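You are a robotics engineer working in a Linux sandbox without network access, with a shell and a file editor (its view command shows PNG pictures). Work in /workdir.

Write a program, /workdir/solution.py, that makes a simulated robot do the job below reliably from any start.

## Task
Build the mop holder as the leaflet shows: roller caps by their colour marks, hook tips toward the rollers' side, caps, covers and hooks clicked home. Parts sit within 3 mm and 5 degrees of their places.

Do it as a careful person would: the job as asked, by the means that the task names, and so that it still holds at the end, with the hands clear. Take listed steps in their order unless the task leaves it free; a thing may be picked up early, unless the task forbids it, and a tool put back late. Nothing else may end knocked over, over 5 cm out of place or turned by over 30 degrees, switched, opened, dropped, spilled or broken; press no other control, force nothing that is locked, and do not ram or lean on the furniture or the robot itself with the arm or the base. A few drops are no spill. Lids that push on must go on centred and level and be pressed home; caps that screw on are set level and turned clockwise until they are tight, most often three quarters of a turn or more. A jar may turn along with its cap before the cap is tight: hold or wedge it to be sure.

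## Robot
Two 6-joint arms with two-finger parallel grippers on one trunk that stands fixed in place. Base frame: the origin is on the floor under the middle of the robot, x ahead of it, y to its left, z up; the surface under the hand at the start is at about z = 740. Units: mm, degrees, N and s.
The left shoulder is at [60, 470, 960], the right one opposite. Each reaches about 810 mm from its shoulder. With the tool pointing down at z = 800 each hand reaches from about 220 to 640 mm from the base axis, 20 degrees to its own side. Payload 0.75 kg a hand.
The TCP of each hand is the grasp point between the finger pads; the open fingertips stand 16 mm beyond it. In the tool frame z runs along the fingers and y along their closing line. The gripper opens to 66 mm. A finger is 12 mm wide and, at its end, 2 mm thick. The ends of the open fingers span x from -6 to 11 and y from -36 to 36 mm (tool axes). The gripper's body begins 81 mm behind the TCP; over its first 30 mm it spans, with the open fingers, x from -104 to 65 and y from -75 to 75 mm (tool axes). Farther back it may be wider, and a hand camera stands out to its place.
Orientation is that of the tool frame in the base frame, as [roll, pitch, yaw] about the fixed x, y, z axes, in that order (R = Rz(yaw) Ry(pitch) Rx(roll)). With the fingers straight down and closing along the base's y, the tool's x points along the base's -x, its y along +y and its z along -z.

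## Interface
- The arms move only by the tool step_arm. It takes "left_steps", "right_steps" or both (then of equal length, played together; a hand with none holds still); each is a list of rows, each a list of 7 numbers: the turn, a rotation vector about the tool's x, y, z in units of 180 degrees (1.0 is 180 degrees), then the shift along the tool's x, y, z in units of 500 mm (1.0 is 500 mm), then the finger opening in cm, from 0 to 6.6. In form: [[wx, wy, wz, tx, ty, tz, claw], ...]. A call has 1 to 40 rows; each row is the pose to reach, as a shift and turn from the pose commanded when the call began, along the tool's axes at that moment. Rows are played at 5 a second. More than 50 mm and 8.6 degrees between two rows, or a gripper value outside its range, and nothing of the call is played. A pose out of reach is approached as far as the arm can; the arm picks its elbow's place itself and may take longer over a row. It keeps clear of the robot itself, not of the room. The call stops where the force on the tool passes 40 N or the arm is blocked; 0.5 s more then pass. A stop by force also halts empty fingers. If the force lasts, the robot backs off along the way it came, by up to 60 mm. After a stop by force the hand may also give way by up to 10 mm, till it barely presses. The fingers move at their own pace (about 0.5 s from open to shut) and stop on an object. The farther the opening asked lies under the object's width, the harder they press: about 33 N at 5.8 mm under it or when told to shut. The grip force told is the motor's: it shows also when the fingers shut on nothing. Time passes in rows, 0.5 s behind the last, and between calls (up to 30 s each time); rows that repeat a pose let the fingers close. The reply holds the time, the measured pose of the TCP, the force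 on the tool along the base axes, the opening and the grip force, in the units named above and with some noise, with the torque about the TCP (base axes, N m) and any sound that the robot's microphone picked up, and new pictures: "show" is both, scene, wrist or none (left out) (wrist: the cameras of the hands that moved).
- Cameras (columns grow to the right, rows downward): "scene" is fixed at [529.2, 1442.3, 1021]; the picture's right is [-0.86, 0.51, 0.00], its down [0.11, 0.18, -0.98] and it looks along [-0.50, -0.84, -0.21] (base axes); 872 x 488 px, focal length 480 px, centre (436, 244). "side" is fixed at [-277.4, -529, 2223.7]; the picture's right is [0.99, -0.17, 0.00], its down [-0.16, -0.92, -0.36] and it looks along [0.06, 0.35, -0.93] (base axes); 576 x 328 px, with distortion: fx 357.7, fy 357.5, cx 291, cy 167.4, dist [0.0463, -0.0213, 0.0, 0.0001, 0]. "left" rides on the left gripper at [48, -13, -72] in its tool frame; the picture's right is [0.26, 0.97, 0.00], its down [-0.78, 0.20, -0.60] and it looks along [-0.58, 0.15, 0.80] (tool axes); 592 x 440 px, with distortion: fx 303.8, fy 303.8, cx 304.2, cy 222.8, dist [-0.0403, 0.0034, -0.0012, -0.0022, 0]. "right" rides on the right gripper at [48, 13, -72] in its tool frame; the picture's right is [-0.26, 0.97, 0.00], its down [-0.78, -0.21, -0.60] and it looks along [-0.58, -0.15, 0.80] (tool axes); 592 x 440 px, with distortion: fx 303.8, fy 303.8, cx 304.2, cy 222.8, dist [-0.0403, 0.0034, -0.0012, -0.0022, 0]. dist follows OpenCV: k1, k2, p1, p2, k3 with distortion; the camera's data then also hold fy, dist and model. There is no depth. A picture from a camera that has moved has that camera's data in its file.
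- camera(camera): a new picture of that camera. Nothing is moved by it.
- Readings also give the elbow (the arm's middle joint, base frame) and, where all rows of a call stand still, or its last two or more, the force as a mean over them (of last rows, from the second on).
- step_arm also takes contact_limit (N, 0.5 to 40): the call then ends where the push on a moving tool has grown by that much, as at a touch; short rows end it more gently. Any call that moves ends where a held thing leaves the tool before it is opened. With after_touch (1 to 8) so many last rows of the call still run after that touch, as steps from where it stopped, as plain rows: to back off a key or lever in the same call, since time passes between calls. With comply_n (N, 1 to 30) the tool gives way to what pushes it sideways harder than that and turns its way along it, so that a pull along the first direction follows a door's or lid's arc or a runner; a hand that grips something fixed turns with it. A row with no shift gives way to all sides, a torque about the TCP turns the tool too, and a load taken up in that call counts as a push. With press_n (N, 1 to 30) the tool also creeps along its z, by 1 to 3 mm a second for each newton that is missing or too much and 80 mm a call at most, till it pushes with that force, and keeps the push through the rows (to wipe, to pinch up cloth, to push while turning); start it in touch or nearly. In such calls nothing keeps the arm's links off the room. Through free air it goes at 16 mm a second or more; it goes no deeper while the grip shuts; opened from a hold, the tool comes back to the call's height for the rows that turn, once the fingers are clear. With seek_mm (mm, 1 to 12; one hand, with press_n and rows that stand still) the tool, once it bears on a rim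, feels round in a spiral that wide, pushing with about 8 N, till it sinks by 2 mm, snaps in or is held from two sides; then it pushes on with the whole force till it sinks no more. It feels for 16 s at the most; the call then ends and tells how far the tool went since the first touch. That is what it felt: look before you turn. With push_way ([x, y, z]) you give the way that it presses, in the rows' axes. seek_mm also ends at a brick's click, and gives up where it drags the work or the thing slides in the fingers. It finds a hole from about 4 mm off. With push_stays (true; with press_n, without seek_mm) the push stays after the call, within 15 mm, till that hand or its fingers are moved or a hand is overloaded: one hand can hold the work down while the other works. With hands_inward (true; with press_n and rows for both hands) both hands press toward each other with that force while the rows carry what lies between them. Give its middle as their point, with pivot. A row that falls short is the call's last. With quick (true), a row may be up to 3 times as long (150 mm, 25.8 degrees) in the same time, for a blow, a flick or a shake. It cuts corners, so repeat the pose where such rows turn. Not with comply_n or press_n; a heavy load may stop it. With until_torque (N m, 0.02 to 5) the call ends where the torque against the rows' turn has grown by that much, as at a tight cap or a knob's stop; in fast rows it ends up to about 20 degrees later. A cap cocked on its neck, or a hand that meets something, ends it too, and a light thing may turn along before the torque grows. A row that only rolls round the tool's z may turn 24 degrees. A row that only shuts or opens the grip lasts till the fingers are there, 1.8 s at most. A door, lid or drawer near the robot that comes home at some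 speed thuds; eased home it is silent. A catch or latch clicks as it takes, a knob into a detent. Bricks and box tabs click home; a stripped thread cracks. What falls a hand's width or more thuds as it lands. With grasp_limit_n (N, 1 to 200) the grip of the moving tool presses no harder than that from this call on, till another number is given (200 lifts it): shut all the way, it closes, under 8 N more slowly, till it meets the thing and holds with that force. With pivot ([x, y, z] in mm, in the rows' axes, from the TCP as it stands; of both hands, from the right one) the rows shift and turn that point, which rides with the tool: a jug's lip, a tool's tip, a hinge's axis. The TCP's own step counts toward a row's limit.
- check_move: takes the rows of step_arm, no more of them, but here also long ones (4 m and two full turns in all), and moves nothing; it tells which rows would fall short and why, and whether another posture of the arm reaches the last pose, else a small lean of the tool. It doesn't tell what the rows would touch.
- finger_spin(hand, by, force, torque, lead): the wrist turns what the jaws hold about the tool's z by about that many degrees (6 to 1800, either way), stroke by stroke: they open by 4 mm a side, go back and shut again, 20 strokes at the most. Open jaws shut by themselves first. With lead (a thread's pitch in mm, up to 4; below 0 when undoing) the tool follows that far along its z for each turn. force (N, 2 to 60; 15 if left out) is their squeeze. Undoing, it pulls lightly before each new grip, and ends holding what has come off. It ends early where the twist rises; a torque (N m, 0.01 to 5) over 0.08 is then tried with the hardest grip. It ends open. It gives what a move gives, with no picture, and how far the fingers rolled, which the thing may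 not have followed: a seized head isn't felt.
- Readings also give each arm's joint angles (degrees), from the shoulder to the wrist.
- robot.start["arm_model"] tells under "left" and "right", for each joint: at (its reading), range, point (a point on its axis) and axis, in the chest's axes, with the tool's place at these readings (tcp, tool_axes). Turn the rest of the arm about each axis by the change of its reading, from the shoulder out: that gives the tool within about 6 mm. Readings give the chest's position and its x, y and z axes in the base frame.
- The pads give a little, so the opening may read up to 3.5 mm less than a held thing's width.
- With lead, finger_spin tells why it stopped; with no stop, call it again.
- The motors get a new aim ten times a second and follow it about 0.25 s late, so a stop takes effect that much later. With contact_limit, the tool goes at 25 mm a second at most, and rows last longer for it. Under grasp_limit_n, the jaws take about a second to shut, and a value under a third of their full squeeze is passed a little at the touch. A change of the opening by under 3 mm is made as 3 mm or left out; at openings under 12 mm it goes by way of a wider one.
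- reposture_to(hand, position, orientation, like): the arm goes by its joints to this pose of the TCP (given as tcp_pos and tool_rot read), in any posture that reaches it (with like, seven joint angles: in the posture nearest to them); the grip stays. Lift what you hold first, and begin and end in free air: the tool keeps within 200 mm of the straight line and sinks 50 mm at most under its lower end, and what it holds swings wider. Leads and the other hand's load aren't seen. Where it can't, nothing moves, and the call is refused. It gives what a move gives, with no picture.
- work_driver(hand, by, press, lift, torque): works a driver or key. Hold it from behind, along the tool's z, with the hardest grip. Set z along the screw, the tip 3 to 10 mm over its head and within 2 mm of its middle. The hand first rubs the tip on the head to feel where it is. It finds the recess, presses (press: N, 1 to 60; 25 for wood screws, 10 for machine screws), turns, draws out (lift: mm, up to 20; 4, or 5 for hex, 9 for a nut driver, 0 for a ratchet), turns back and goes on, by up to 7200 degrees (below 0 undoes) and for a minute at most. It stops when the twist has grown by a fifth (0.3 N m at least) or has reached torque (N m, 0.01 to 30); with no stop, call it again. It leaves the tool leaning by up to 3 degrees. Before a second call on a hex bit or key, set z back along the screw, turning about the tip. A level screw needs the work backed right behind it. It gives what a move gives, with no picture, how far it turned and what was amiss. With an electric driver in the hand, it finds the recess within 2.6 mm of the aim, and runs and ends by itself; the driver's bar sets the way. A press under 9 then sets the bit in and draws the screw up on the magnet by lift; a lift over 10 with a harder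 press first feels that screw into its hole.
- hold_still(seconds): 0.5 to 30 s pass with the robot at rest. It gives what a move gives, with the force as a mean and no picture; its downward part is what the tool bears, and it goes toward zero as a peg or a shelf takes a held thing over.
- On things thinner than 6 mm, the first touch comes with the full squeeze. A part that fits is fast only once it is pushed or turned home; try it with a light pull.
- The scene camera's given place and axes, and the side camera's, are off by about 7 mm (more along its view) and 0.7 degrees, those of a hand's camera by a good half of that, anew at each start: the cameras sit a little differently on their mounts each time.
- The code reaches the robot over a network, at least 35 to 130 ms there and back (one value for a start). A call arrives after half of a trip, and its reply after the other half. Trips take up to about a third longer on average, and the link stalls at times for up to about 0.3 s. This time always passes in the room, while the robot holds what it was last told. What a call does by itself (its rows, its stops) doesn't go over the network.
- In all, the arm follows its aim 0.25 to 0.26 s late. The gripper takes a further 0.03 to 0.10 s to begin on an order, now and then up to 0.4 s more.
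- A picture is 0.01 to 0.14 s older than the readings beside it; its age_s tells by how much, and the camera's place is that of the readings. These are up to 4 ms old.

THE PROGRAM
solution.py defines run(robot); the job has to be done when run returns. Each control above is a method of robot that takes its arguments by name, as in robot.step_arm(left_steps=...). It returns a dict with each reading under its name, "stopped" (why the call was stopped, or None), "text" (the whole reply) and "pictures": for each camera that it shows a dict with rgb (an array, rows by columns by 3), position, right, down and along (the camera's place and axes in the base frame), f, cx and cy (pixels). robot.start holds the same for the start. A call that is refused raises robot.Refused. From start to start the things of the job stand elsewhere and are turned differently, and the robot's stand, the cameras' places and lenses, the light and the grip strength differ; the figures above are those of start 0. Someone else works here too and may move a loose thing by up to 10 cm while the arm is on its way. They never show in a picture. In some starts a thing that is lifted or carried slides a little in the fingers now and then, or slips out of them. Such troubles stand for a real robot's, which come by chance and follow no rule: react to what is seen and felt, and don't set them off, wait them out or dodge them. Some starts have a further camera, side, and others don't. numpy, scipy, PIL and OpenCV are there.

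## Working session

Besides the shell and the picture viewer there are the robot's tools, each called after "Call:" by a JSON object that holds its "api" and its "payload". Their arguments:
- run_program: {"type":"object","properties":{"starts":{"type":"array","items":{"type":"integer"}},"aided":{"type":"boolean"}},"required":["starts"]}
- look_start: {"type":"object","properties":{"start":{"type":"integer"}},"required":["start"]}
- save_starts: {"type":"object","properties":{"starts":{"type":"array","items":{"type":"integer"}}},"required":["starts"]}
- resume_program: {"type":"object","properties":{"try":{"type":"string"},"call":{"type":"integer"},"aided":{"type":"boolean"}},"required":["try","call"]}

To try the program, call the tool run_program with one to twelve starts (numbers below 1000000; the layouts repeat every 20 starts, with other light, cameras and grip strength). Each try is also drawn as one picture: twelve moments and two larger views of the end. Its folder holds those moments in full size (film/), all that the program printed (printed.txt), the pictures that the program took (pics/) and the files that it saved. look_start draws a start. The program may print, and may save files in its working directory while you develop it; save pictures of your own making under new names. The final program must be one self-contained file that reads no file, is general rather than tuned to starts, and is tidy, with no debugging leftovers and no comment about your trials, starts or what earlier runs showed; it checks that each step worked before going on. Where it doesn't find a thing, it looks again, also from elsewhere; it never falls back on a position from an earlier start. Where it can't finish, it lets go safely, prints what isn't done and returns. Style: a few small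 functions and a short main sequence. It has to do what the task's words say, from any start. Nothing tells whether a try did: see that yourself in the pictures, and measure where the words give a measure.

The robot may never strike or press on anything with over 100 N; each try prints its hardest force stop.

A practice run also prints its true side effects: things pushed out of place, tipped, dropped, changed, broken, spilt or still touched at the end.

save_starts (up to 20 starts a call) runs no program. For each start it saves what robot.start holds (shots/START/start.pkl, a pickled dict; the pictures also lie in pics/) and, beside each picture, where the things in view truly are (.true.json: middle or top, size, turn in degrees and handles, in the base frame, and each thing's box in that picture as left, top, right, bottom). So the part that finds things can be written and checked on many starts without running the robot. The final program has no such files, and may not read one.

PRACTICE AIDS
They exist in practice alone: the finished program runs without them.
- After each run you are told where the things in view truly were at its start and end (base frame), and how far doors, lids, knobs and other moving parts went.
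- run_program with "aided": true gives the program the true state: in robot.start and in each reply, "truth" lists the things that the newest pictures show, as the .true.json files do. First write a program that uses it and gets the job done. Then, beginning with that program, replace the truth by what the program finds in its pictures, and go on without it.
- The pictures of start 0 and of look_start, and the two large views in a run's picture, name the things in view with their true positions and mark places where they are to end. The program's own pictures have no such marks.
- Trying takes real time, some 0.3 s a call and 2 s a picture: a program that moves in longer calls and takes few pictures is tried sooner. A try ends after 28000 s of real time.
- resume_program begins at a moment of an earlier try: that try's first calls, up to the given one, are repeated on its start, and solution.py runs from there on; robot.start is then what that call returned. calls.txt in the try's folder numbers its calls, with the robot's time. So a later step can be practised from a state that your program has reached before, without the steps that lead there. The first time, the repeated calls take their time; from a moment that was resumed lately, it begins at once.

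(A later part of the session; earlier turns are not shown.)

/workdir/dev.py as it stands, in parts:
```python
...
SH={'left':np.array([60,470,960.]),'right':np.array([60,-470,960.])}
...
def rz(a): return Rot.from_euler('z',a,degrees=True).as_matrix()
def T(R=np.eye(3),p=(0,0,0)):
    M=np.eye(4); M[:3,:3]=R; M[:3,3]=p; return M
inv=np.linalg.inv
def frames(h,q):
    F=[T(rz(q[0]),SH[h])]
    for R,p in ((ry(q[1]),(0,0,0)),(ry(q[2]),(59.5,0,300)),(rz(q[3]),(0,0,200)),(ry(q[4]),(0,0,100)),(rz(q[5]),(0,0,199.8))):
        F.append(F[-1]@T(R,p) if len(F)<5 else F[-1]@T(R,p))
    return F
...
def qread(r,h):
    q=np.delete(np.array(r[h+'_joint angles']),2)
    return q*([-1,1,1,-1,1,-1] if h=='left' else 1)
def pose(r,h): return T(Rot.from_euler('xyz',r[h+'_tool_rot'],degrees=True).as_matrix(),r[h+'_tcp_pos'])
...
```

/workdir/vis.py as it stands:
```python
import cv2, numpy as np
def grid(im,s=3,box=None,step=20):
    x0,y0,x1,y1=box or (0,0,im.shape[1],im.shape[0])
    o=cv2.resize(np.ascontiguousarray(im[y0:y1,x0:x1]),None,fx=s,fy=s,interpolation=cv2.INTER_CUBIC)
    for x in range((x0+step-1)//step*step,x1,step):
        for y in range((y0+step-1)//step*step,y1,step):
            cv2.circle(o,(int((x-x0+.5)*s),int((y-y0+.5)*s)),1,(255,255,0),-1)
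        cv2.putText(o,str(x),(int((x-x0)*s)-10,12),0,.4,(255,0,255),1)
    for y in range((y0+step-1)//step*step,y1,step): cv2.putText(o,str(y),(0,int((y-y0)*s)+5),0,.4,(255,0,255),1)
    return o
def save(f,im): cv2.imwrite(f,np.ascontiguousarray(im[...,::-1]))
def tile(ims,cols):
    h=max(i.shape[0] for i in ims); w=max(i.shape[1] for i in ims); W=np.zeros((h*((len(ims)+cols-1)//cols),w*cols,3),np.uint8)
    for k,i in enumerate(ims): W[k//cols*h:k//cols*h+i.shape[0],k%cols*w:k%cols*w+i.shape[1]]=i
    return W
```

```bash
cd /workdir; cat > edge.py <<'E'
from dev import *
import cv2
from vis import *
def ring(r,z,c=(0,0),n=24):
    a=np.arange(n)*2*np.pi/n; return np.c_[c[0]+r*np.cos(a),c[1]+r*np.sin(a),np.full(n,z)]
def cyl(c,r,z0,z1,ch=0,n=24):
    return np.vstack([ring(r,z0,c,n),ring(r,z1-ch,c,n),ring(r-ch,z1,c,n)]) if ch else np.vstack([ring(r,z0,c,n),ring(r,z1,c,n)])
def box(c,a,b,z0,z1): return np.array([(c[0]+i*a/2,c[1]+j*b/2,z) for z in (z0,z1) for i in (-1,1) for j in (-1,1)],float)
CH=dict(white=(.33,.34,.33),dark=(-.33,-.34,-.33),red=(1,-.5,-.5),green=(-.5,1,-.5),blue=(-.8,-.2,1),plate=(-1,-.2,.5),lime=(.4,.6,-1))
class View:
    def __init__(s,p):
        s.rgb=p['rgb']; s.im=cv2.GaussianBlur(p['rgb'].astype(np.float32),(0,0),.7); s.f=p['f']; s.c=np.array([p['cx'],p['cy']]); s.d=np.array(p['dist'])
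        s.W=T(np.array([p['right'],p['down'],p['along']]).T,p['position'])
        u,_,vt=np.linalg.svd(s.W[:3,:3]); s.W[:3,:3]=u@vt
    def px(s,n):
        x,y=n[...,0],n[...,1]; r=x*x+y*y; k=1+s.d[0]*r+s.d[1]*r*r
        return np.stack([x*k+2*s.d[2]*x*y+s.d[3]*(r+2*x*x),y*k+s.d[2]*(r+2*y*y)+2*s.d[3]*x*y],-1)*s.f+s.c
    def proj(s,X): return s.px(X[...,:2]/X[...,2:])
    def ray(s,uv):
        t=(np.array(uv,float)-s.c)/s.f; n=t.copy()
        for _ in range(6): n+=t-(s.px(n)-s.c)/s.f
        return np.concatenate([n,np.ones_like(n[...,:1])],-1)
def ap(M,X): return X@M[:3,:3].T+M[:3,3]
def dT(x): return T(Rot.from_rotvec(x[3:]).as_matrix(),x[:3])
def logT(M): return np.r_[M[:3,3],Rot.from_matrix(M[:3,:3]).as_rotvec()]
def outline(v,C,V,step=4):
    """samples on silhouette: i,j,t, uv, normal"""
    X=ap(C,V)
    if X[:,2].min()<15: return None
    n=X[:,:2]/X[:,2:]
    if (n[:,0].min()>1.1)|(n[:,0].max()<-1.1)|(n[:,1].min()>.8)|(n[:,1].max()<-.8): return None
    h=cv2.convexHull(n.astype(np.float32),returnPoints=False)[:,0]; g=np.roll(h,-1)
    d=n[g]-n[h]; L=np.linalg.norm(d,axis=1)*v.f; cum=np.r_[0,np.cumsum(L)]
    s=np.arange(step/2,cum[-1],step); k=np.searchsorted(cum,s)-1; t=(s-cum[k])/L[k]
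    i,j=h[k],g[k]; w=t/X[j,2]/(t/X[j,2]+(1-t)/X[i,2]); 
    nn=np.c_[d[k,1],-d[k,0]]; nn/=np.linalg.norm(nn,axis=1)[:,None]
    N=n[i]+d[k]*t[:,None]; ok=(np.abs(N[:,0])<1.15)&(np.abs(N[:,1])<.85)
    return i[ok],j[ok],w[ok],v.px(N[ok]),nn[ok]
def samples(v,C,solids,block,step=4):
    O=[outline(v,C,V,step) for _,V in solids]; cnt=np.zeros(block.shape,np.uint8); ms=[]
    for (c,V),o in zip(solids,O):
        m=np.zeros(block.shape,np.uint8)
        if o is not None and len(o[0])>2 and c!='plate': cv2.fillPoly(m,[np.round(o[3]).astype(np.int32)],1)
        ms.append(m); cnt+=m
    out=[]
    for k,((c,V),o,m) in enumerate(zip(solids,O,ms)):
        if o is None or c is None: continue
        i,j,w,uv,nn=o; ok=(uv[:,0]>3)&(uv[:,0]<588)&(uv[:,1]>3)&(uv[:,1]<436)
        for e in (0,2):
            p=np.clip(np.round(uv+e*nn).astype(int),0,[591,439]); ok&=(cnt[p[:,1],p[:,0]]-m[p[:,1],p[:,0]]==0)&~block[p[:,1],p[:,0]]
        if ok.any(): out.append((np.full(ok.sum(),k),i[ok],j[ok],w[ok],uv[ok],nn[ok],np.tile(CH[c],(ok.sum(),1))))
    return [np.concatenate(x) for x in zip(*out)]
def search(v,uv,nn,ch,R):
    s=np.arange(-R-1,R+1.01,.5); P=(uv[:,None]+nn[:,None]*s[None,:,None]).astype(np.float32)
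    I=(cv2.remap(v.im,P[...,0],P[...,1],cv2.INTER_LINEAR,borderMode=cv2.BORDER_REPLICATE)*ch[:,None]).sum(-1)
    G=I[:,:-2]-I[:,2:]; s=s[1:-1]; k=np.argmax((G*np.exp(-.5*(s/R)**2))[:,1:-1],1)+1; r=np.arange(len(k))
    a,b,c=G[r,k-1],G[r,k],G[r,k+1]; off=np.clip(.5*(a-c)/np.minimum(a-2*b+c,-1e-3),-1,1)
    return s[k]+.5*off,b
def pts(solids,k,i,j,w):
    st=np.cumsum([0]+[len(V) for _,V in solids]); A=np.vstack([V for _,V in solids])
    return A[st[k]+i]*(1-w[:,None])+A[st[k]+j]*w[:,None]
def fit(v,C,solids,block,Rs=(16,12,8,5,3,2,2),prior=(20,.1),piv=None):
    C0=C.copy()
    for R in Rs:
        k,i,j,w,uv,nn,ch=samples(v,C,solids,block); d,g=search(v,uv,nn,ch,R); X=ap(C,pts(solids,k,i,j,w))
        a=np.c_[nn,-(nn*X[:,:2]).sum(1)/X[:,2]]*v.f/X[:,2:]; J=np.c_[a,np.cross(X,a)]
        P=np.diag([prior[0]**-2]*3+[prior[1]**-2]*3); e=logT(C@inv(C0)); x=np.zeros(6)
        for it in range(6):
            r=d-J@x; W=np.clip(g/8,0,1)**2/(1+(r/(R*(.6 if it<2 else .25)))**2)**2
            x=np.linalg.solve(J.T@(J*W[:,None])+P,J.T@(W*d)-P@e)
        C=dT(x)@C
    return C,(k,i,j,w,uv,nn,d,g,W,d-J@x)
def draw(v,info,s=2,box=None):
    k,i,j,w,uv,nn,d,g,W,r=info; o=cv2.resize(v.rgb,None,fx=s,fy=s,interpolation=cv2.INTER_CUBIC)
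    for p,n,dd,ww in zip(uv,nn,d,W):
        cv2.circle(o,tuple(np.round((p+.5)*s-.5).astype(int)),1,(255,255,0) if ww>.3 else (255,0,255),-1)
    if box: o=o[box[1]*s:box[3]*s,box[0]*s:box[2]*s]
    return o
E
cat > ba1.py <<'E'
from edge import *
from scipy.optimize import least_squares
import json
par=dict(a0=25,a1=90,a2=140,av=11,ar=5,ah=32,tr=4,th=45.5,tc=.7,s0=58.5,s1=176,sv=-28.5,sw=9.5,sh=16.5,m=116.5,mv=-28.5,ml=36,mw=8,o=208,ov=12,orad=5.5,oh=16,pl=450,pw=90,mz=8.1,ku=58,kv=25,kl=38,kw=17.5,kh=13,kd=7)
def plate(p):
    S=[('plate',box((0,0),p['pl'],p['pw'],0.5,7.3))]
    for c,u in zip(('red','blue','green'),(-1,0,1)): S.append((c,box((u*p['m'],p['mv']),p['ml'],p['mw'],p['mz'],p['mz'])))
    for sg in (-1,1):
        for a in ('a0','a1','a2'): S+=[('white',cyl((sg*p[a],p['av']),p['ar'],8,p['ah'])),('white',cyl((sg*p[a],p['av']),p['tr'],p['ah'],p['th'],p['tc']))]
        for a in ('s0','s1'): S.append(('white',box((sg*p[a],p['sv']),p['sw'],p['sw'],8,p['sh'])))
        S.append(('white',cyl((sg*p['o'],p['ov']),p['orad'],8,p['oh'])))
        S.append(('dark',box((p['ku']+sg*(p['kl']-p['kd'])/2,p['kv']),p['kd'],p['kw'],8,p['kh'])))
    return S
L=pickle.load(open('runs/005_start0/log.pkl','rb')); L3=pickle.load(open('runs/003_start0/log.pkl','rb'))
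R=[(r,r['hand']) for r in L[1:] if r['tag']=='plate']+[(L3[k],'right') for k in (0,7,8,9)]+[(L3[0],'left')]
def fmask(h):
    ims=np.array([r['pictures'][h]['rgb'].mean(-1) for r,hh in R if hh==h]); return cv2.dilate((np.median(ims,0)<75).astype(np.uint8),np.ones((9,9)))>0
BL={h:fmask(h) for h in SH}
if __name__=='__main__':
  V=[]
  for r,h in R:
    v=View(r['pictures'][h]); c=r['truth'][0]['centre']; v.P=T(rz(-94),(c[0],c[1],740)); v.h=h; v.r=r
    E=T(Rot.from_rotvec(np.radians([1.2,1.2,-2.2] if h=='right' else [0,0,0])).as_matrix()); W=v.W.copy(); W[:3,:3]=E[:3,:3]@W[:3,:3]; W[2,3]-=6
    v.C,v.info=fit(v,inv(W)@v.P,plate(par),BL[h],Rs=(30,24,20,16,12,8,5,3,2,2)); V.append(v)
  names=[n for n in par if n not in('mz','th')]
  for rnd in range(5):
    S=plate(par)
    for v in V: v.C,v.info=fit(v,v.C,S,BL[v.h],Rs=(5,3,3))
    H=np.zeros((len(names),)*2); b=np.zeros(len(names)); dS=[plate({**par,n:par[n]+.01}) for n in names]
    for v in V:
        k,i,j,w,uv,nn,d,g,W,r=v.info; X0=pts(S,k,i,j,w); X=ap(v.C,X0); a=np.c_[nn,-(nn*X[:,:2]).sum(1)/X[:,2]]*v.f/X[:,2:]; J=np.c_[a,np.cross(X,a)]
        B=np.array([(((pts(s,k,i,j,w)-X0)/.01@v.C[:3,:3].T)*a).sum(1) for s in dS]).T
        W=np.clip(g/8,0,1)**2/(1+(r/1.)**2)**2*np.where(k==0,.2,1)
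        JW=J.T*W; M=inv(JW@J+1e-6*np.eye(6)); B2=B-J@(M@(JW@B)); H+=B2.T@(B2*W[:,None]); b+=B2.T@(W*r)
    x=np.linalg.solve(H+np.diag([1000 if n=='pl' else .1 for n in names]),b)
    for n,e in zip(names,x): par[n]+=e
  print({n:round(float(e),2) for n,e in par.items()})
  for v in V:
    t=v.P@inv(v.C); k,i,j,w,uv,nn,d,g,W,r=v.info
    print(v.h[0],t[:3,3]-v.W[:3,3],Rot.from_matrix(t[:3,:3]@v.W[:3,:3].T).as_rotvec(degrees=True),len(k),'%.2f %.2f'%((W>.3).mean(),np.median(np.abs(r))),qread(v.r,v.h))
  save('v/a.png',tile([draw(V[n],V[n].info,2,(0,0,592,300)) for n in (2,5,13,18)],2))
  pickle.dump((par,[(v.h,v.C,v.W,v.P,qread(v.r,v.h),pose(v.r,v.h)) for v in V]),open('ba1.pkl','wb'))
E
time python3 ba1.py
```

```text
{'a0': 25.29, 'a1': 90.92, 'a2': 141.35, 'av': 13.78, 'ar': 5.13, 'ah': 31.73, 'tr': 3.62, 'th': 45.5, 'tc': 4.53, 's0': 58.22, 's1': 174.34, 'sv': -26.6, 'sw': 9.77, 'sh': 17.65, 'm': 116.22, 'mv': -26.54, 'ml': 36.44, 'mw': 8.07, 'o': 207.08, 'ov': 13.58, 'orad': 5.9, 'oh': 15.4, 'pl': 450.0, 'pw': 86.14, 'mz': 8.1, 'ku': 58.36, 'kv': 26.19, 'kl': 37.86, 'kw': 17.24, 'kh': 10.65, 'kd': 7.87}
r [-7.66 -0.36 -9.24] [ 1.25 -0.94 -2.26] 390 0.58 0.32 [ 42.2  44.5  45.8  13.5 105.2  44. ]
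r [ -4.33  -1.5  -10.15] [ 1.31 -0.63 -2.82] 340 0.56 0.42 [33.6 33.8 78.1 10.8 87.9 31.6]
r [-1.78 -0.88 -9.67] [ 1.3  -0.16 -2.7 ] 503 0.56 0.38 [39.4 48.4 57.8 12.3 90.4 37.7]
r [ -1.9   -0.74 -11.23] [ 0.87 -0.54 -3.14] 365 0.55 0.47 [30.4 40.9 80.1 10.1 79.5 27.1]
r [  0.97  -0.58 -11.57] [ 1.75  0.3  -3.24] 447 0.78 0.15 [35.4 29.6 99.5  0.2 53.8  5.6]
r [ -0.49   0.65 -11.77] [ 1.77  0.57 -3.1 ] 556 0.68 0.20 [ 40.6  34.4  87.8  -0.1  58.5 -18.9]
r [ -3.39   0.31 -11.19] [ 1.46 -0.14 -3.35] 521 0.55 0.43 [ 29.3  27.7 101.6  11.1  48.9 -67.9]
r [ -0.44   2.48 -10.97] [ 1.79  1.32 -3.23] 285 0.56 0.44 [ 37.1  32.9  90.6  21.2  47.4 -66.4]
r [ 1.31  4.62 -9.18] [ 1.7   1.37 -2.85] 216 0.74 0.26 [ 47.4  42.9  72.1  12.1  48.7 -34.3]
r [ 3.64  1.34 -9.22] [ 2.01  1.36 -2.57] 462 0.57 0.39 [ 55.1  34.3  91.9 -13.2  38.9  34.1]
r [ 4.92 -2.8  -9.79] [ 2.    0.64 -2.73] 403 0.51 0.57 [ 43.9  17.8 120.  -25.8  32.5  64.1]
r [  2.7   -2.99 -11.7 ] [ 1.88  0.02 -3.07] 306 0.68 0.24 [ 29.6  24.  111.3  -0.1  45.3  29.7]
r [ 3.31 -4.89 -9.75] [ 1.36  0.02 -2.69] 82 0.79 0.32 [29.9 28.7 97.9  0.  53.7 89.6]
r [  1.35  -5.37 -10.24] [ 1.31  0.26 -2.59] 271 0.70 0.30 [ 40.1  37.3  80.2  -0.1  63.1 130.1]
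r [ -0.45  -6.4  -10.24] [ 1.23 -0.   -2.76] 290 0.65 0.30 [ 37.3  36.4  85.5   0.1  61.  156.8]
l [-11.23   6.52  -2.94] [ 0.7  -2.16  0.29] 262 0.48 0.76 [-42.1  44.   46.9 -13.5 104.5 -43.7]
l [-4.    3.29 -1.51] [ 1.36 -0.97  0.33] 295 0.45 0.64 [-40.9  52.2  50.1 -12.9  93.4 -39.8]
l [ 0.09  7.28 -2.14] [ 0.36 -0.07 -0.26] 235 0.54 0.30 [-46.4  43.1  75.4  -0.2  64.4 -16.8]
l [-0.08  5.23 -2.07] [ 0.89 -0.62  0.52] 444 0.69 0.26 [-48.4  47.9  62.5  -0.1  70.4  11.1]
l [ 0.26  6.17 -2.19] [ 0.64 -0.55  0.4 ] 469 0.51 0.62 [-39.9  37.   84.9  -9.1  54.9  54.9]
l [-0.28  4.59 -3.92] [ 0.65 -0.81  0.48] 436 0.70 0.30 [-48.8  45.8  66.6 -11.1  51.6  31.8]
l [ 0.49  5.46 -3.17] [ 0.72 -0.03  0.24] 307 0.61 0.33 [-55.   34.1  92.2  12.9  38.9 -33.8]
l [-0.59  5.64 -3.32] [0.47 0.08 0.08] 268 0.49 0.38 [-45.8  38.6  84.3  -0.   57.9 -45.4]
l [ 3.86  2.15 -6.03] [0.43 1.66 1.85] 85 0.64 0.38 [ -44.4   44.7   68.7   -0.    67.4 -103.9]
r [ -4.97   0.51 -10.43] [ 1.59 -0.26 -2.08] 422 0.60 0.36 [54.4 28.5 60.   0.  92.2 54.3]
r [-0.96 -1.02 -8.65] [ 1.75 -0.16 -2.37] 595 0.66 0.36 [41.9 46.  49.2  6.2 91.7 42. ]
r [  2.35  -1.51 -10.35] [ 1.69  0.22 -3.06] 445 0.67 0.28 [35.2 34.1 88.6  0.9 59.8 34.8]
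r [ 2.94 -0.26 -9.34] [ 1.8   0.39 -2.7 ] 507 0.73 0.23 [44.3 41.2 67.9 -0.7 69.  44.3]
l [ -0.73  18.44 -28.98] [-2.   -1.96 -1.2 ] 251 0.43 0.72 [-40.1   5.3  87.   -0.   88.4 -40. ]
real	0m4.447s
user	0m4.244s
sys	0m0.283s
```

View /workdir/v/a.png

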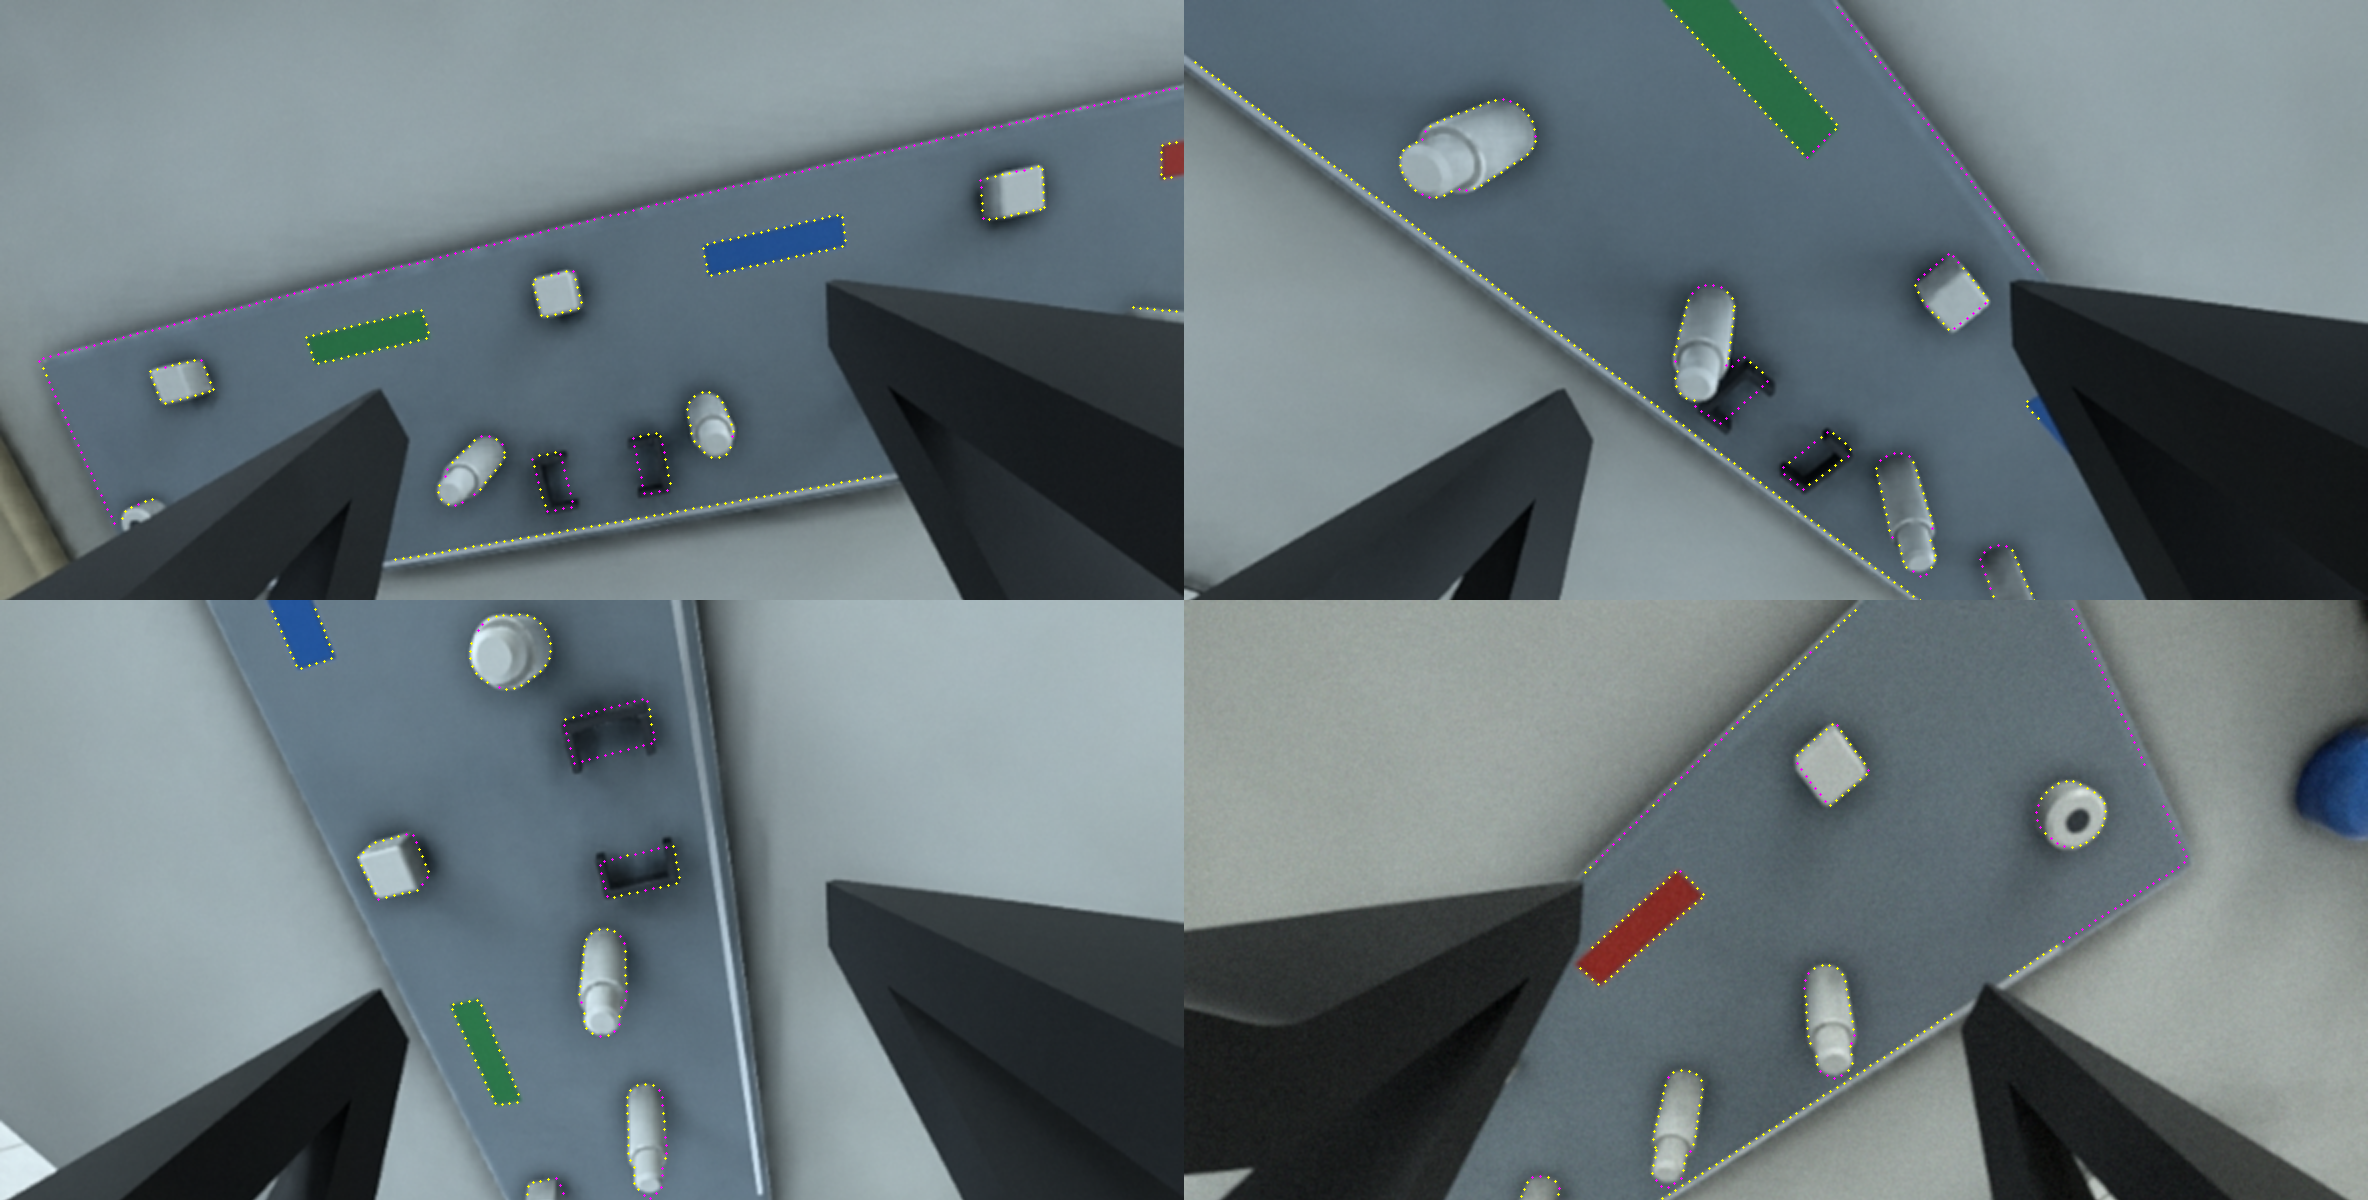

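```bash
cd /workdir; python3 - <<'E'
s=open('ba1.py').read()
s=s.replace("a0=25,a1=90,a2=140,av=11,ar=5,ah=32,tr=4,th=45.5,tc=.7,s0=58.5,s1=176,sv=-28.5,sw=9.5,sh=16.5,m=116.5,mv=-28.5,ml=36,mw=8,o=208,ov=12,orad=5.5,oh=16,pl=450,pw=90,mz=8.1,ku=58,kv=25,kl=38,kw=17.5,kh=13,kd=7","a0=25,a1=90,a2=140,av=12,ar=5,ah=32,tr=4,th=45,tc=.7,s0=57.5,s1=172.5,sv=-28,sw=9.7,sh=17.5,m=115,mv=-28,ml=36,mw=8,o=205,ov=12,orad=5.8,oh=15.5,mz=8.1,ku=57.5,kv=24.5,kl=38,kw=17.5,kh=13,kd=3,wl=390,wv=42,ww=2,sc=.5,ac=.5")
s=s.replace("S=[('plate',box((0,0),p['pl'],p['pw'],0.5,7.3))]","S=[('white',box((0,p['wv']),p['wl'],p['ww'],8.1,8.1))]")
s=s.replace("not in('mz','th')","not in('mz','m','av','tc','sc','ac','kd')").replace("*np.where(k==0,.2,1)","").replace("range(5):","range(10):")
s=s.replace("box((sg*p[a],p['sv']),p['sw'],p['sw'],8,p['sh'])","np.vstack([box((sg*p[a],p['sv']),p['sw'],p['sw'],8,p['sh']-.5),box((sg*p[a],p['sv']),p['sw']-1,p['sw']-1,8,p['sh'])])").replace("8,p['ah']))","8,p['ah'],.5))").replace("8,p['oh']))","8,p['oh'],.5))")
open('ba1.py','w').write(s)
E
python3 ba1.py; python3 - <<'E'
from ba1 import *
par,V=pickle.load(open('ba1.pkl','rb'))
# orthophotos
out=[]
for n,u0 in ((13,58),(2,58),(4,58),(7,58),(14,58),(9,58)):
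    r,h=R[n]; v=View(r['pictures'][h]); C=V[n][1]; c=v.proj(ap(C,np.array([[u0,24,10.]])))[0].astype(int); c=np.clip(c,[70,55],[520,385])
    out.append(cv2.resize(np.clip((v.rgb[c[1]-55:c[1]+55,c[0]-70:c[0]+70]/255.)**.6*255,0,255).astype(np.uint8),None,fx=4,fy=4,interpolation=cv2.INTER_CUBIC))
save('v/b.png',tile(out,3))
E
```

```text
{'a0': 25.02, 'a1': 90.02, 'a2': 140.0, 'av': 12.0, 'ar': 5.1, 'ah': 32.37, 'tr': 3.55, 'th': 40.96, 'tc': 0.7, 's0': 57.51, 's1': 172.47, 'sv': -28.01, 'sw': 9.72, 'sh': 17.98, 'm': 115.0, 'mv': -27.98, 'ml': 36.03, 'mw': 7.98, 'o': 204.93, 'ov': 11.86, 'orad': 5.99, 'oh': 15.49, 'mz': 8.1, 'ku': 57.51, 'kv': 24.06, 'kl': 37.14, 'kw': 17.07, 'kh': 11.95, 'kd': 3.0, 'wl': 389.74, 'wv': 41.19, 'ww': 1.91, 'sc': 0.5, 'ac': 0.5}
r [  0.09  -1.15 -11.5 ] [ 1.41  0.97 -2.29] 310 0.94 0.22 [ 42.2  44.5  45.8  13.5 105.2  44. ]
r [ -1.32  -0.66 -12.05] [ 1.38  0.54 -2.86] 261 0.93 0.16 [33.6 33.8 78.1 10.8 87.9 31.6]
r [ -0.61  -0.64 -11.59] [ 1.33  0.69 -2.73] 380 0.92 0.13 [39.4 48.4 57.8 12.3 90.4 37.7]
r [ -1.43  -0.   -12.56] [ 1.14  0.24 -3.12] 271 0.94 0.22 [30.4 40.9 80.1 10.1 79.5 27.1]
r [  0.23   1.27 -12.93] [ 1.58  0.38 -3.31] 302 0.95 0.11 [35.4 29.6 99.5  0.2 53.8  5.6]
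r [ -1.4    1.84 -13.38] [ 1.69  0.7  -3.1 ] 641 0.86 0.19 [ 40.6  34.4  87.8  -0.1  58.5 -18.9]
r [ -3.26   2.75 -12.92] [ 1.5   0.66 -3.32] 522 0.77 0.26 [ 29.3  27.7 101.6  11.1  48.9 -67.9]
r [ -1.82   4.05 -11.3 ] [ 1.58  1.26 -3.16] 272 0.70 0.26 [ 37.1  32.9  90.6  21.2  47.4 -66.4]
r [  0.12   4.5  -10.65] [ 1.8   1.45 -2.84] 214 0.83 0.24 [ 47.4  42.9  72.1  12.1  48.7 -34.3]
r [  3.06   1.82 -10.54] [ 1.93  1.27 -2.65] 409 0.76 0.27 [ 55.1  34.3  91.9 -13.2  38.9  34.1]
r [  4.41  -1.02 -10.89] [ 1.98  0.65 -2.82] 280 0.85 0.18 [ 43.9  17.8 120.  -25.8  32.5  64.1]
r [  2.06  -0.24 -12.72] [ 1.58  0.1  -3.1 ] 186 0.94 0.12 [ 29.6  24.  111.3  -0.1  45.3  29.7]
r [  1.74  -4.22 -11.12] [ 1.62 -0.02 -3.  ] 81 0.89 0.14 [29.9 28.7 97.9  0.  53.7 89.6]
r [  0.19  -5.3  -11.52] [ 1.44  0.51 -2.66] 259 0.79 0.20 [ 40.1  37.3  80.2  -0.1  63.1 130.1]
r [ -1.56  -5.95 -11.96] [ 1.35  0.45 -2.82] 279 0.76 0.18 [ 37.3  36.4  85.5   0.1  61.  156.8]
l [-0.22  2.54 -3.27] [1.17 0.43 0.32] 165 0.92 0.30 [-42.1  44.   46.9 -13.5 104.5 -43.7]
l [-1.64  1.86 -3.23] [1.28 0.21 0.29] 181 0.85 0.25 [-40.9  52.2  50.1 -12.9  93.4 -39.8]
l [-0.77  3.12 -3.35] [ 1.04 -0.01  0.36] 185 0.94 0.17 [-46.4  43.1  75.4  -0.2  64.4 -16.8]
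l [ 0.21  3.56 -3.14] [ 0.92 -0.02  0.45] 441 0.92 0.20 [-48.4  47.9  62.5  -0.1  70.4  11.1]
l [ 0.62  2.84 -3.75] [0.69 0.23 0.33] 370 0.85 0.26 [-39.9  37.   84.9  -9.1  54.9  54.9]
l [ 0.45  3.26 -4.44] [0.72 0.16 0.41] 509 0.87 0.19 [-48.8  45.8  66.6 -11.1  51.6  31.8]
l [-0.45  2.84 -4.72] [ 0.91 -0.26  0.56] 237 0.67 0.28 [-55.   34.1  92.2  12.9  38.9 -33.8]
l [-1.38  2.11 -3.55] [1.1  0.29 0.35] 147 0.93 0.14 [-45.8  38.6  84.3  -0.   57.9 -45.4]
l [-0.87  0.58 -4.22] [0.96 0.44 0.41] 85 0.89 0.18 [ -44.4   44.7   68.7   -0.    67.4 -103.9]
r [  2.02  -0.12 -11.38] [ 1.65  1.07 -2.12] 318 0.91 0.24 [54.4 28.5 60.   0.  92.2 54.3]
r [  1.94  -0.68 -11.49] [ 1.68  1.   -2.4 ] 568 0.93 0.14 [41.9 46.  49.2  6.2 91.7 42. ]
r [  1.28  -0.33 -12.32] [ 1.62  0.32 -3.1 ] 403 0.92 0.20 [35.2 34.1 88.6  0.9 59.8 34.8]
r [  2.73  -0.14 -11.47] [ 1.81  0.8  -2.71] 605 0.94 0.13 [44.3 41.2 67.9 -0.7 69.  44.3]
l [-0.46  1.85 -2.89] [1.23 0.2  0.4 ] 200 0.89 0.44 [-40.1   5.3  87.   -0.   88.4 -40. ]
```

View /workdir/v/b.png

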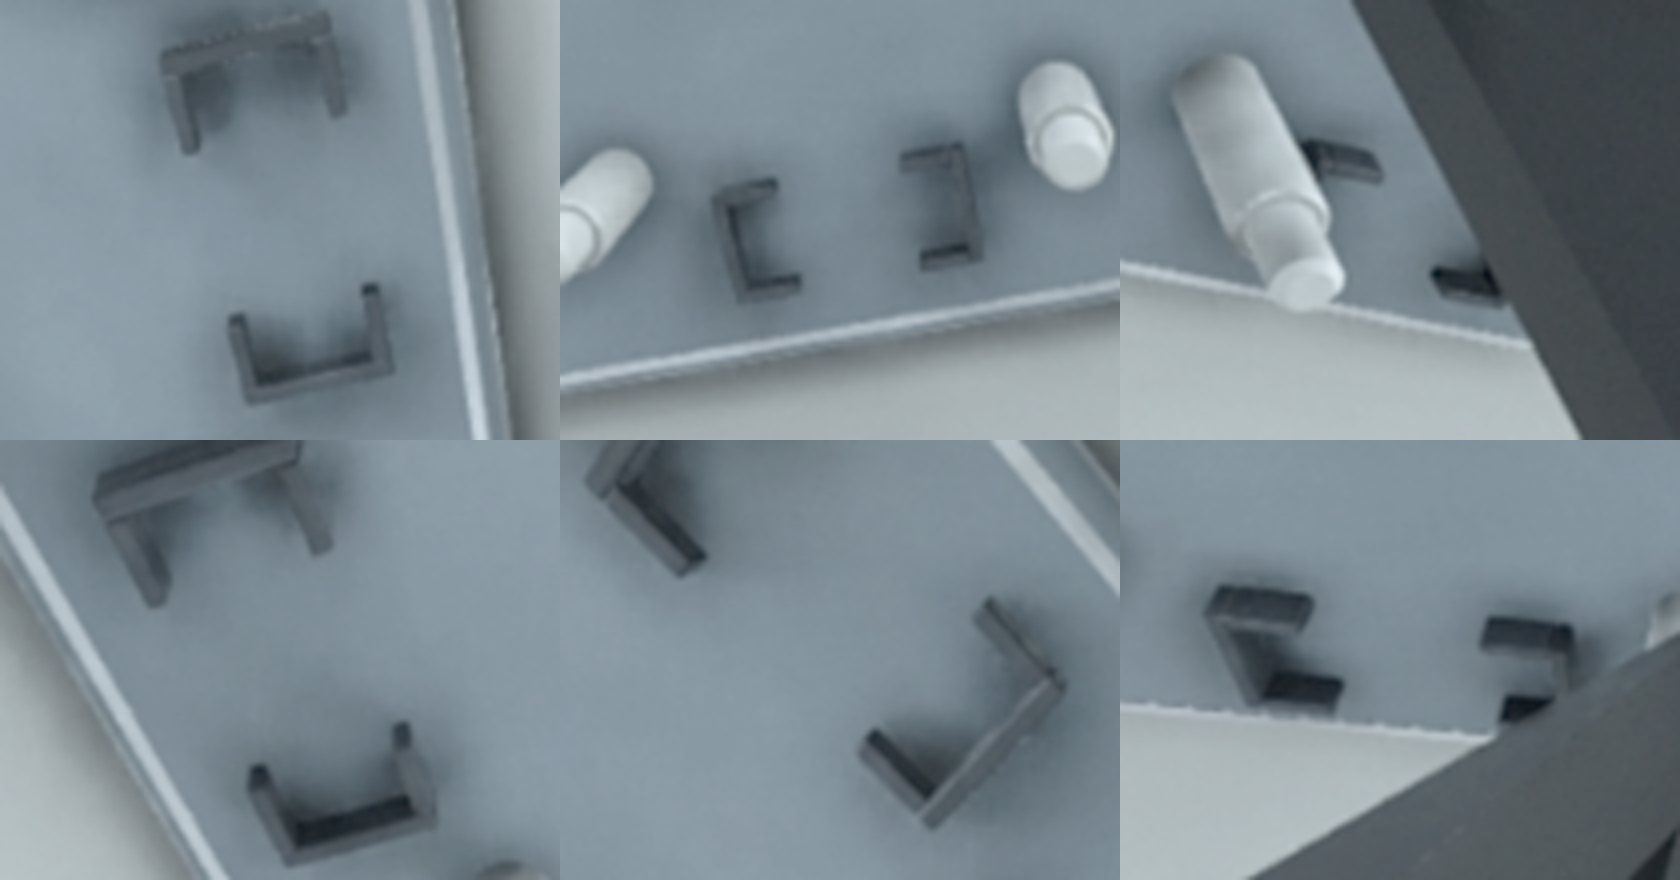

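```bash
cd /workdir; cat > kin1.py <<'E'
from ba1 import *
par,V=pickle.load(open('ba1.pkl','rb'))
# nominal mounts over starts
for h in SH:
    Ms=[]
    for s in range(20):
        st=pickle.load(open(f'shots/{s}/start.pkl','rb')); v=View(st['pictures'][h]); Ms.append(logT(inv(pose(st,h))@v.W))
    print(h,np.mean(Ms,0)*[1,1,1,57.3,57.3,57.3],np.std(Ms,0)*[1,1,1,57.3,57.3,57.3])
def grav(h,q):
    F=frames(h,q); tau=np.zeros(6)
    for m,f,c in ((.8,1,(15,0,200)),(.35,2,(0,0,110)),(.4,3,(0,0,70)),(.12,4,(0,0,50)),(.55,5,(-10,0,-105))):
        p=ap(F[f],np.array([c],float))[0]
        for j in range(f+1): tau[j]+=np.cross(p-F[j][:3,3],[0,0,-9.81*m/1000])@F[j][:3,(2,1,1,2,1,2)[j]]
    return tau
for h in ('right','left'):
    D=[(C,W,P,Tp) for hh,C,W,P,q,Tp in V if hh==h]
    M=dT(np.mean([logT(inv(Tp)@W) for C,W,P,Tp in D],0))
    def res(x,mode):
        r=[]
        for C,W,P,Tp in D:
            q=ik(h,W@inv(M)); g=grav(h,q); qt=q+x[:6]+(x[12:18]*g if mode else 0)
            Pp=T(p=(x[18],x[19],4))@P@T(rz(x[20]))
            E=inv(fk(h,qt)@dT(np.r_[x[6:9],np.radians(x[9:12])])@M)@Pp@inv(C); 
            c=np.array([0,0,130.]); r.append(np.r_[ap(E,c[None])[0]-c,np.degrees(logT(E)[3:])*3])
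        return np.r_[np.concatenate(r),x[:6]/6,x[6:9]/8,x[9:12]/1,x[12:18]/3,x[18:21]*[1,1,1]]
    for mode in (0,1):
        s=least_squares(res,np.zeros(21),args=(mode,)); r=s.fun[:-21].reshape(-1,6); print(h,mode,s.x,r.std(0))
    print(r)
E
python3 kin1.py
```

```text
left [ 48.35 -12.76 -70.91 -31.16 -24.    72.44] [0.55 0.87 0.23 0.07 0.06 0.06]
right [ 48.37  12.79 -71.68 -25.68 -33.41 100.8 ] [0.94 0.71 0.25 0.08 0.06 0.06]
right 0 [-0.51 -0.45  0.68  1.81 -0.74  1.53 -2.83 -0.31  9.4  -0.24 -0.06  0.04  0.   -0.   -0.    0.    0.    0.    0.81  0.86 -0.07] [0.38 0.22 0.25 0.32 0.25 0.33]
right 1 [-0.51 -0.35  0.49  1.8  -0.86  1.54 -2.75 -0.31  8.75 -0.24 -0.05  0.04  0.   -0.01  0.1  -0.76 -0.66  0.04  0.71  0.76 -0.08] [0.28 0.2  0.32 0.22 0.22 0.32]
[[-0.39  0.27  0.27  0.26  0.15  0.31]
 [-0.16  0.05  0.07  0.18  0.41  0.22]
 [-0.4  -0.11  0.15 -0.1   0.18  0.22]
 [-0.03 -0.15  0.54 -0.27  0.06  0.23]
 [-0.1  -0.07  0.15 -0.06 -0.33  0.28]
 [ 0.14 -0.17  0.05 -0.21 -0.25  0.21]
 [-0.04 -0.23  0.01 -0.24 -0.06  0.06]
 [ 0.02 -0.04  0.08 -0.27  0.25  0.13]
 [ 0.2   0.2  -0.05 -0.19 -0.05 -0.08]
 [ 0.64 -0.26 -0.59  0.29  0.06 -0.3 ]
 [ 0.44  0.35  0.31  0.21 -0.14 -0.44]
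 [ 0.13 -0.14  0.55  0.08  0.3  -0.51]
 [ 0.21  0.23 -0.18  0.19  0.32 -0.06]
 [-0.21  0.1  -0.1  -0.09  0.09 -0.6 ]
 [ 0.16 -0.09 -0.12 -0.05 -0.09 -0.59]
 [ 0.25  0.23 -0.79 -0.09 -0.17  0.37]
 [-0.35  0.22  0.08  0.55 -0.1   0.28]
 [-0.38 -0.39 -0.05 -0.2  -0.27  0.14]
 [-0.14 -0.04 -0.23 -0.   -0.31  0.21]]
left 0 [ 0.04  0.25 -0.34  0.43  0.87 -0.57  1.59  1.35 -0.85 -0.27 -0.07 -0.02  0.    0.   -0.   -0.   -0.    0.    0.06 -0.1   0.04] [0.19 0.31 0.22 0.33 0.11 0.23]
left 1 [ 0.04  0.26 -0.12  0.46  0.8  -0.59  1.69  1.36 -1.24 -0.26 -0.03 -0.02  0.    0.   -0.06 -0.86 -0.37 -0.    0.05 -0.08  0.03] [0.15 0.2  0.25 0.28 0.12 0.22]
[[ 0.24  0.22  0.47  0.48 -0.13 -0.1 ]
 [-0.05 -0.39 -0.09 -0.39  0.14 -0.23]
 [ 0.12 -0.01 -0.14 -0.21 -0.07 -0.03]
 [ 0.09 -0.09 -0.2   0.03 -0.16 -0.12]
 [-0.27 -0.02  0.21  0.04 -0.    0.02]
 [ 0.08 -0.01  0.11  0.05  0.08 -0.03]
 [ 0.11  0.06  0.13 -0.45  0.26 -0.06]
 [-0.02 -0.2  -0.37  0.26  0.04 -0.01]
 [-0.15  0.07 -0.31  0.26 -0.03 -0.02]
 [-0.11  0.36  0.16 -0.11 -0.07  0.63]]
```

```bash
cd /workdir; python3 - <<'E'
from edge import *
L=pickle.load(open('runs/005_start0/log.pkl','rb'))
ims=[r['pictures']['left']['rgb'] for r in L[1:] if r['tag']=='fing']
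g=lambda a:np.clip((a/255.)**.5*300-20,0,255).astype(np.uint8)
save('v/a.png',tile([grid(g(ims[k]),2,(0,120,592,440)) for k in (0,2,3,5)],2))
save('v/b.png',tile([grid(g(ims[0]),6,(130,120,230,230),10),grid(g(ims[0]),6,(360,170,460,280),10),grid(g(ims[3]),6,(230,140,400,250),10)],3))
E
```

```text
(no output)
```

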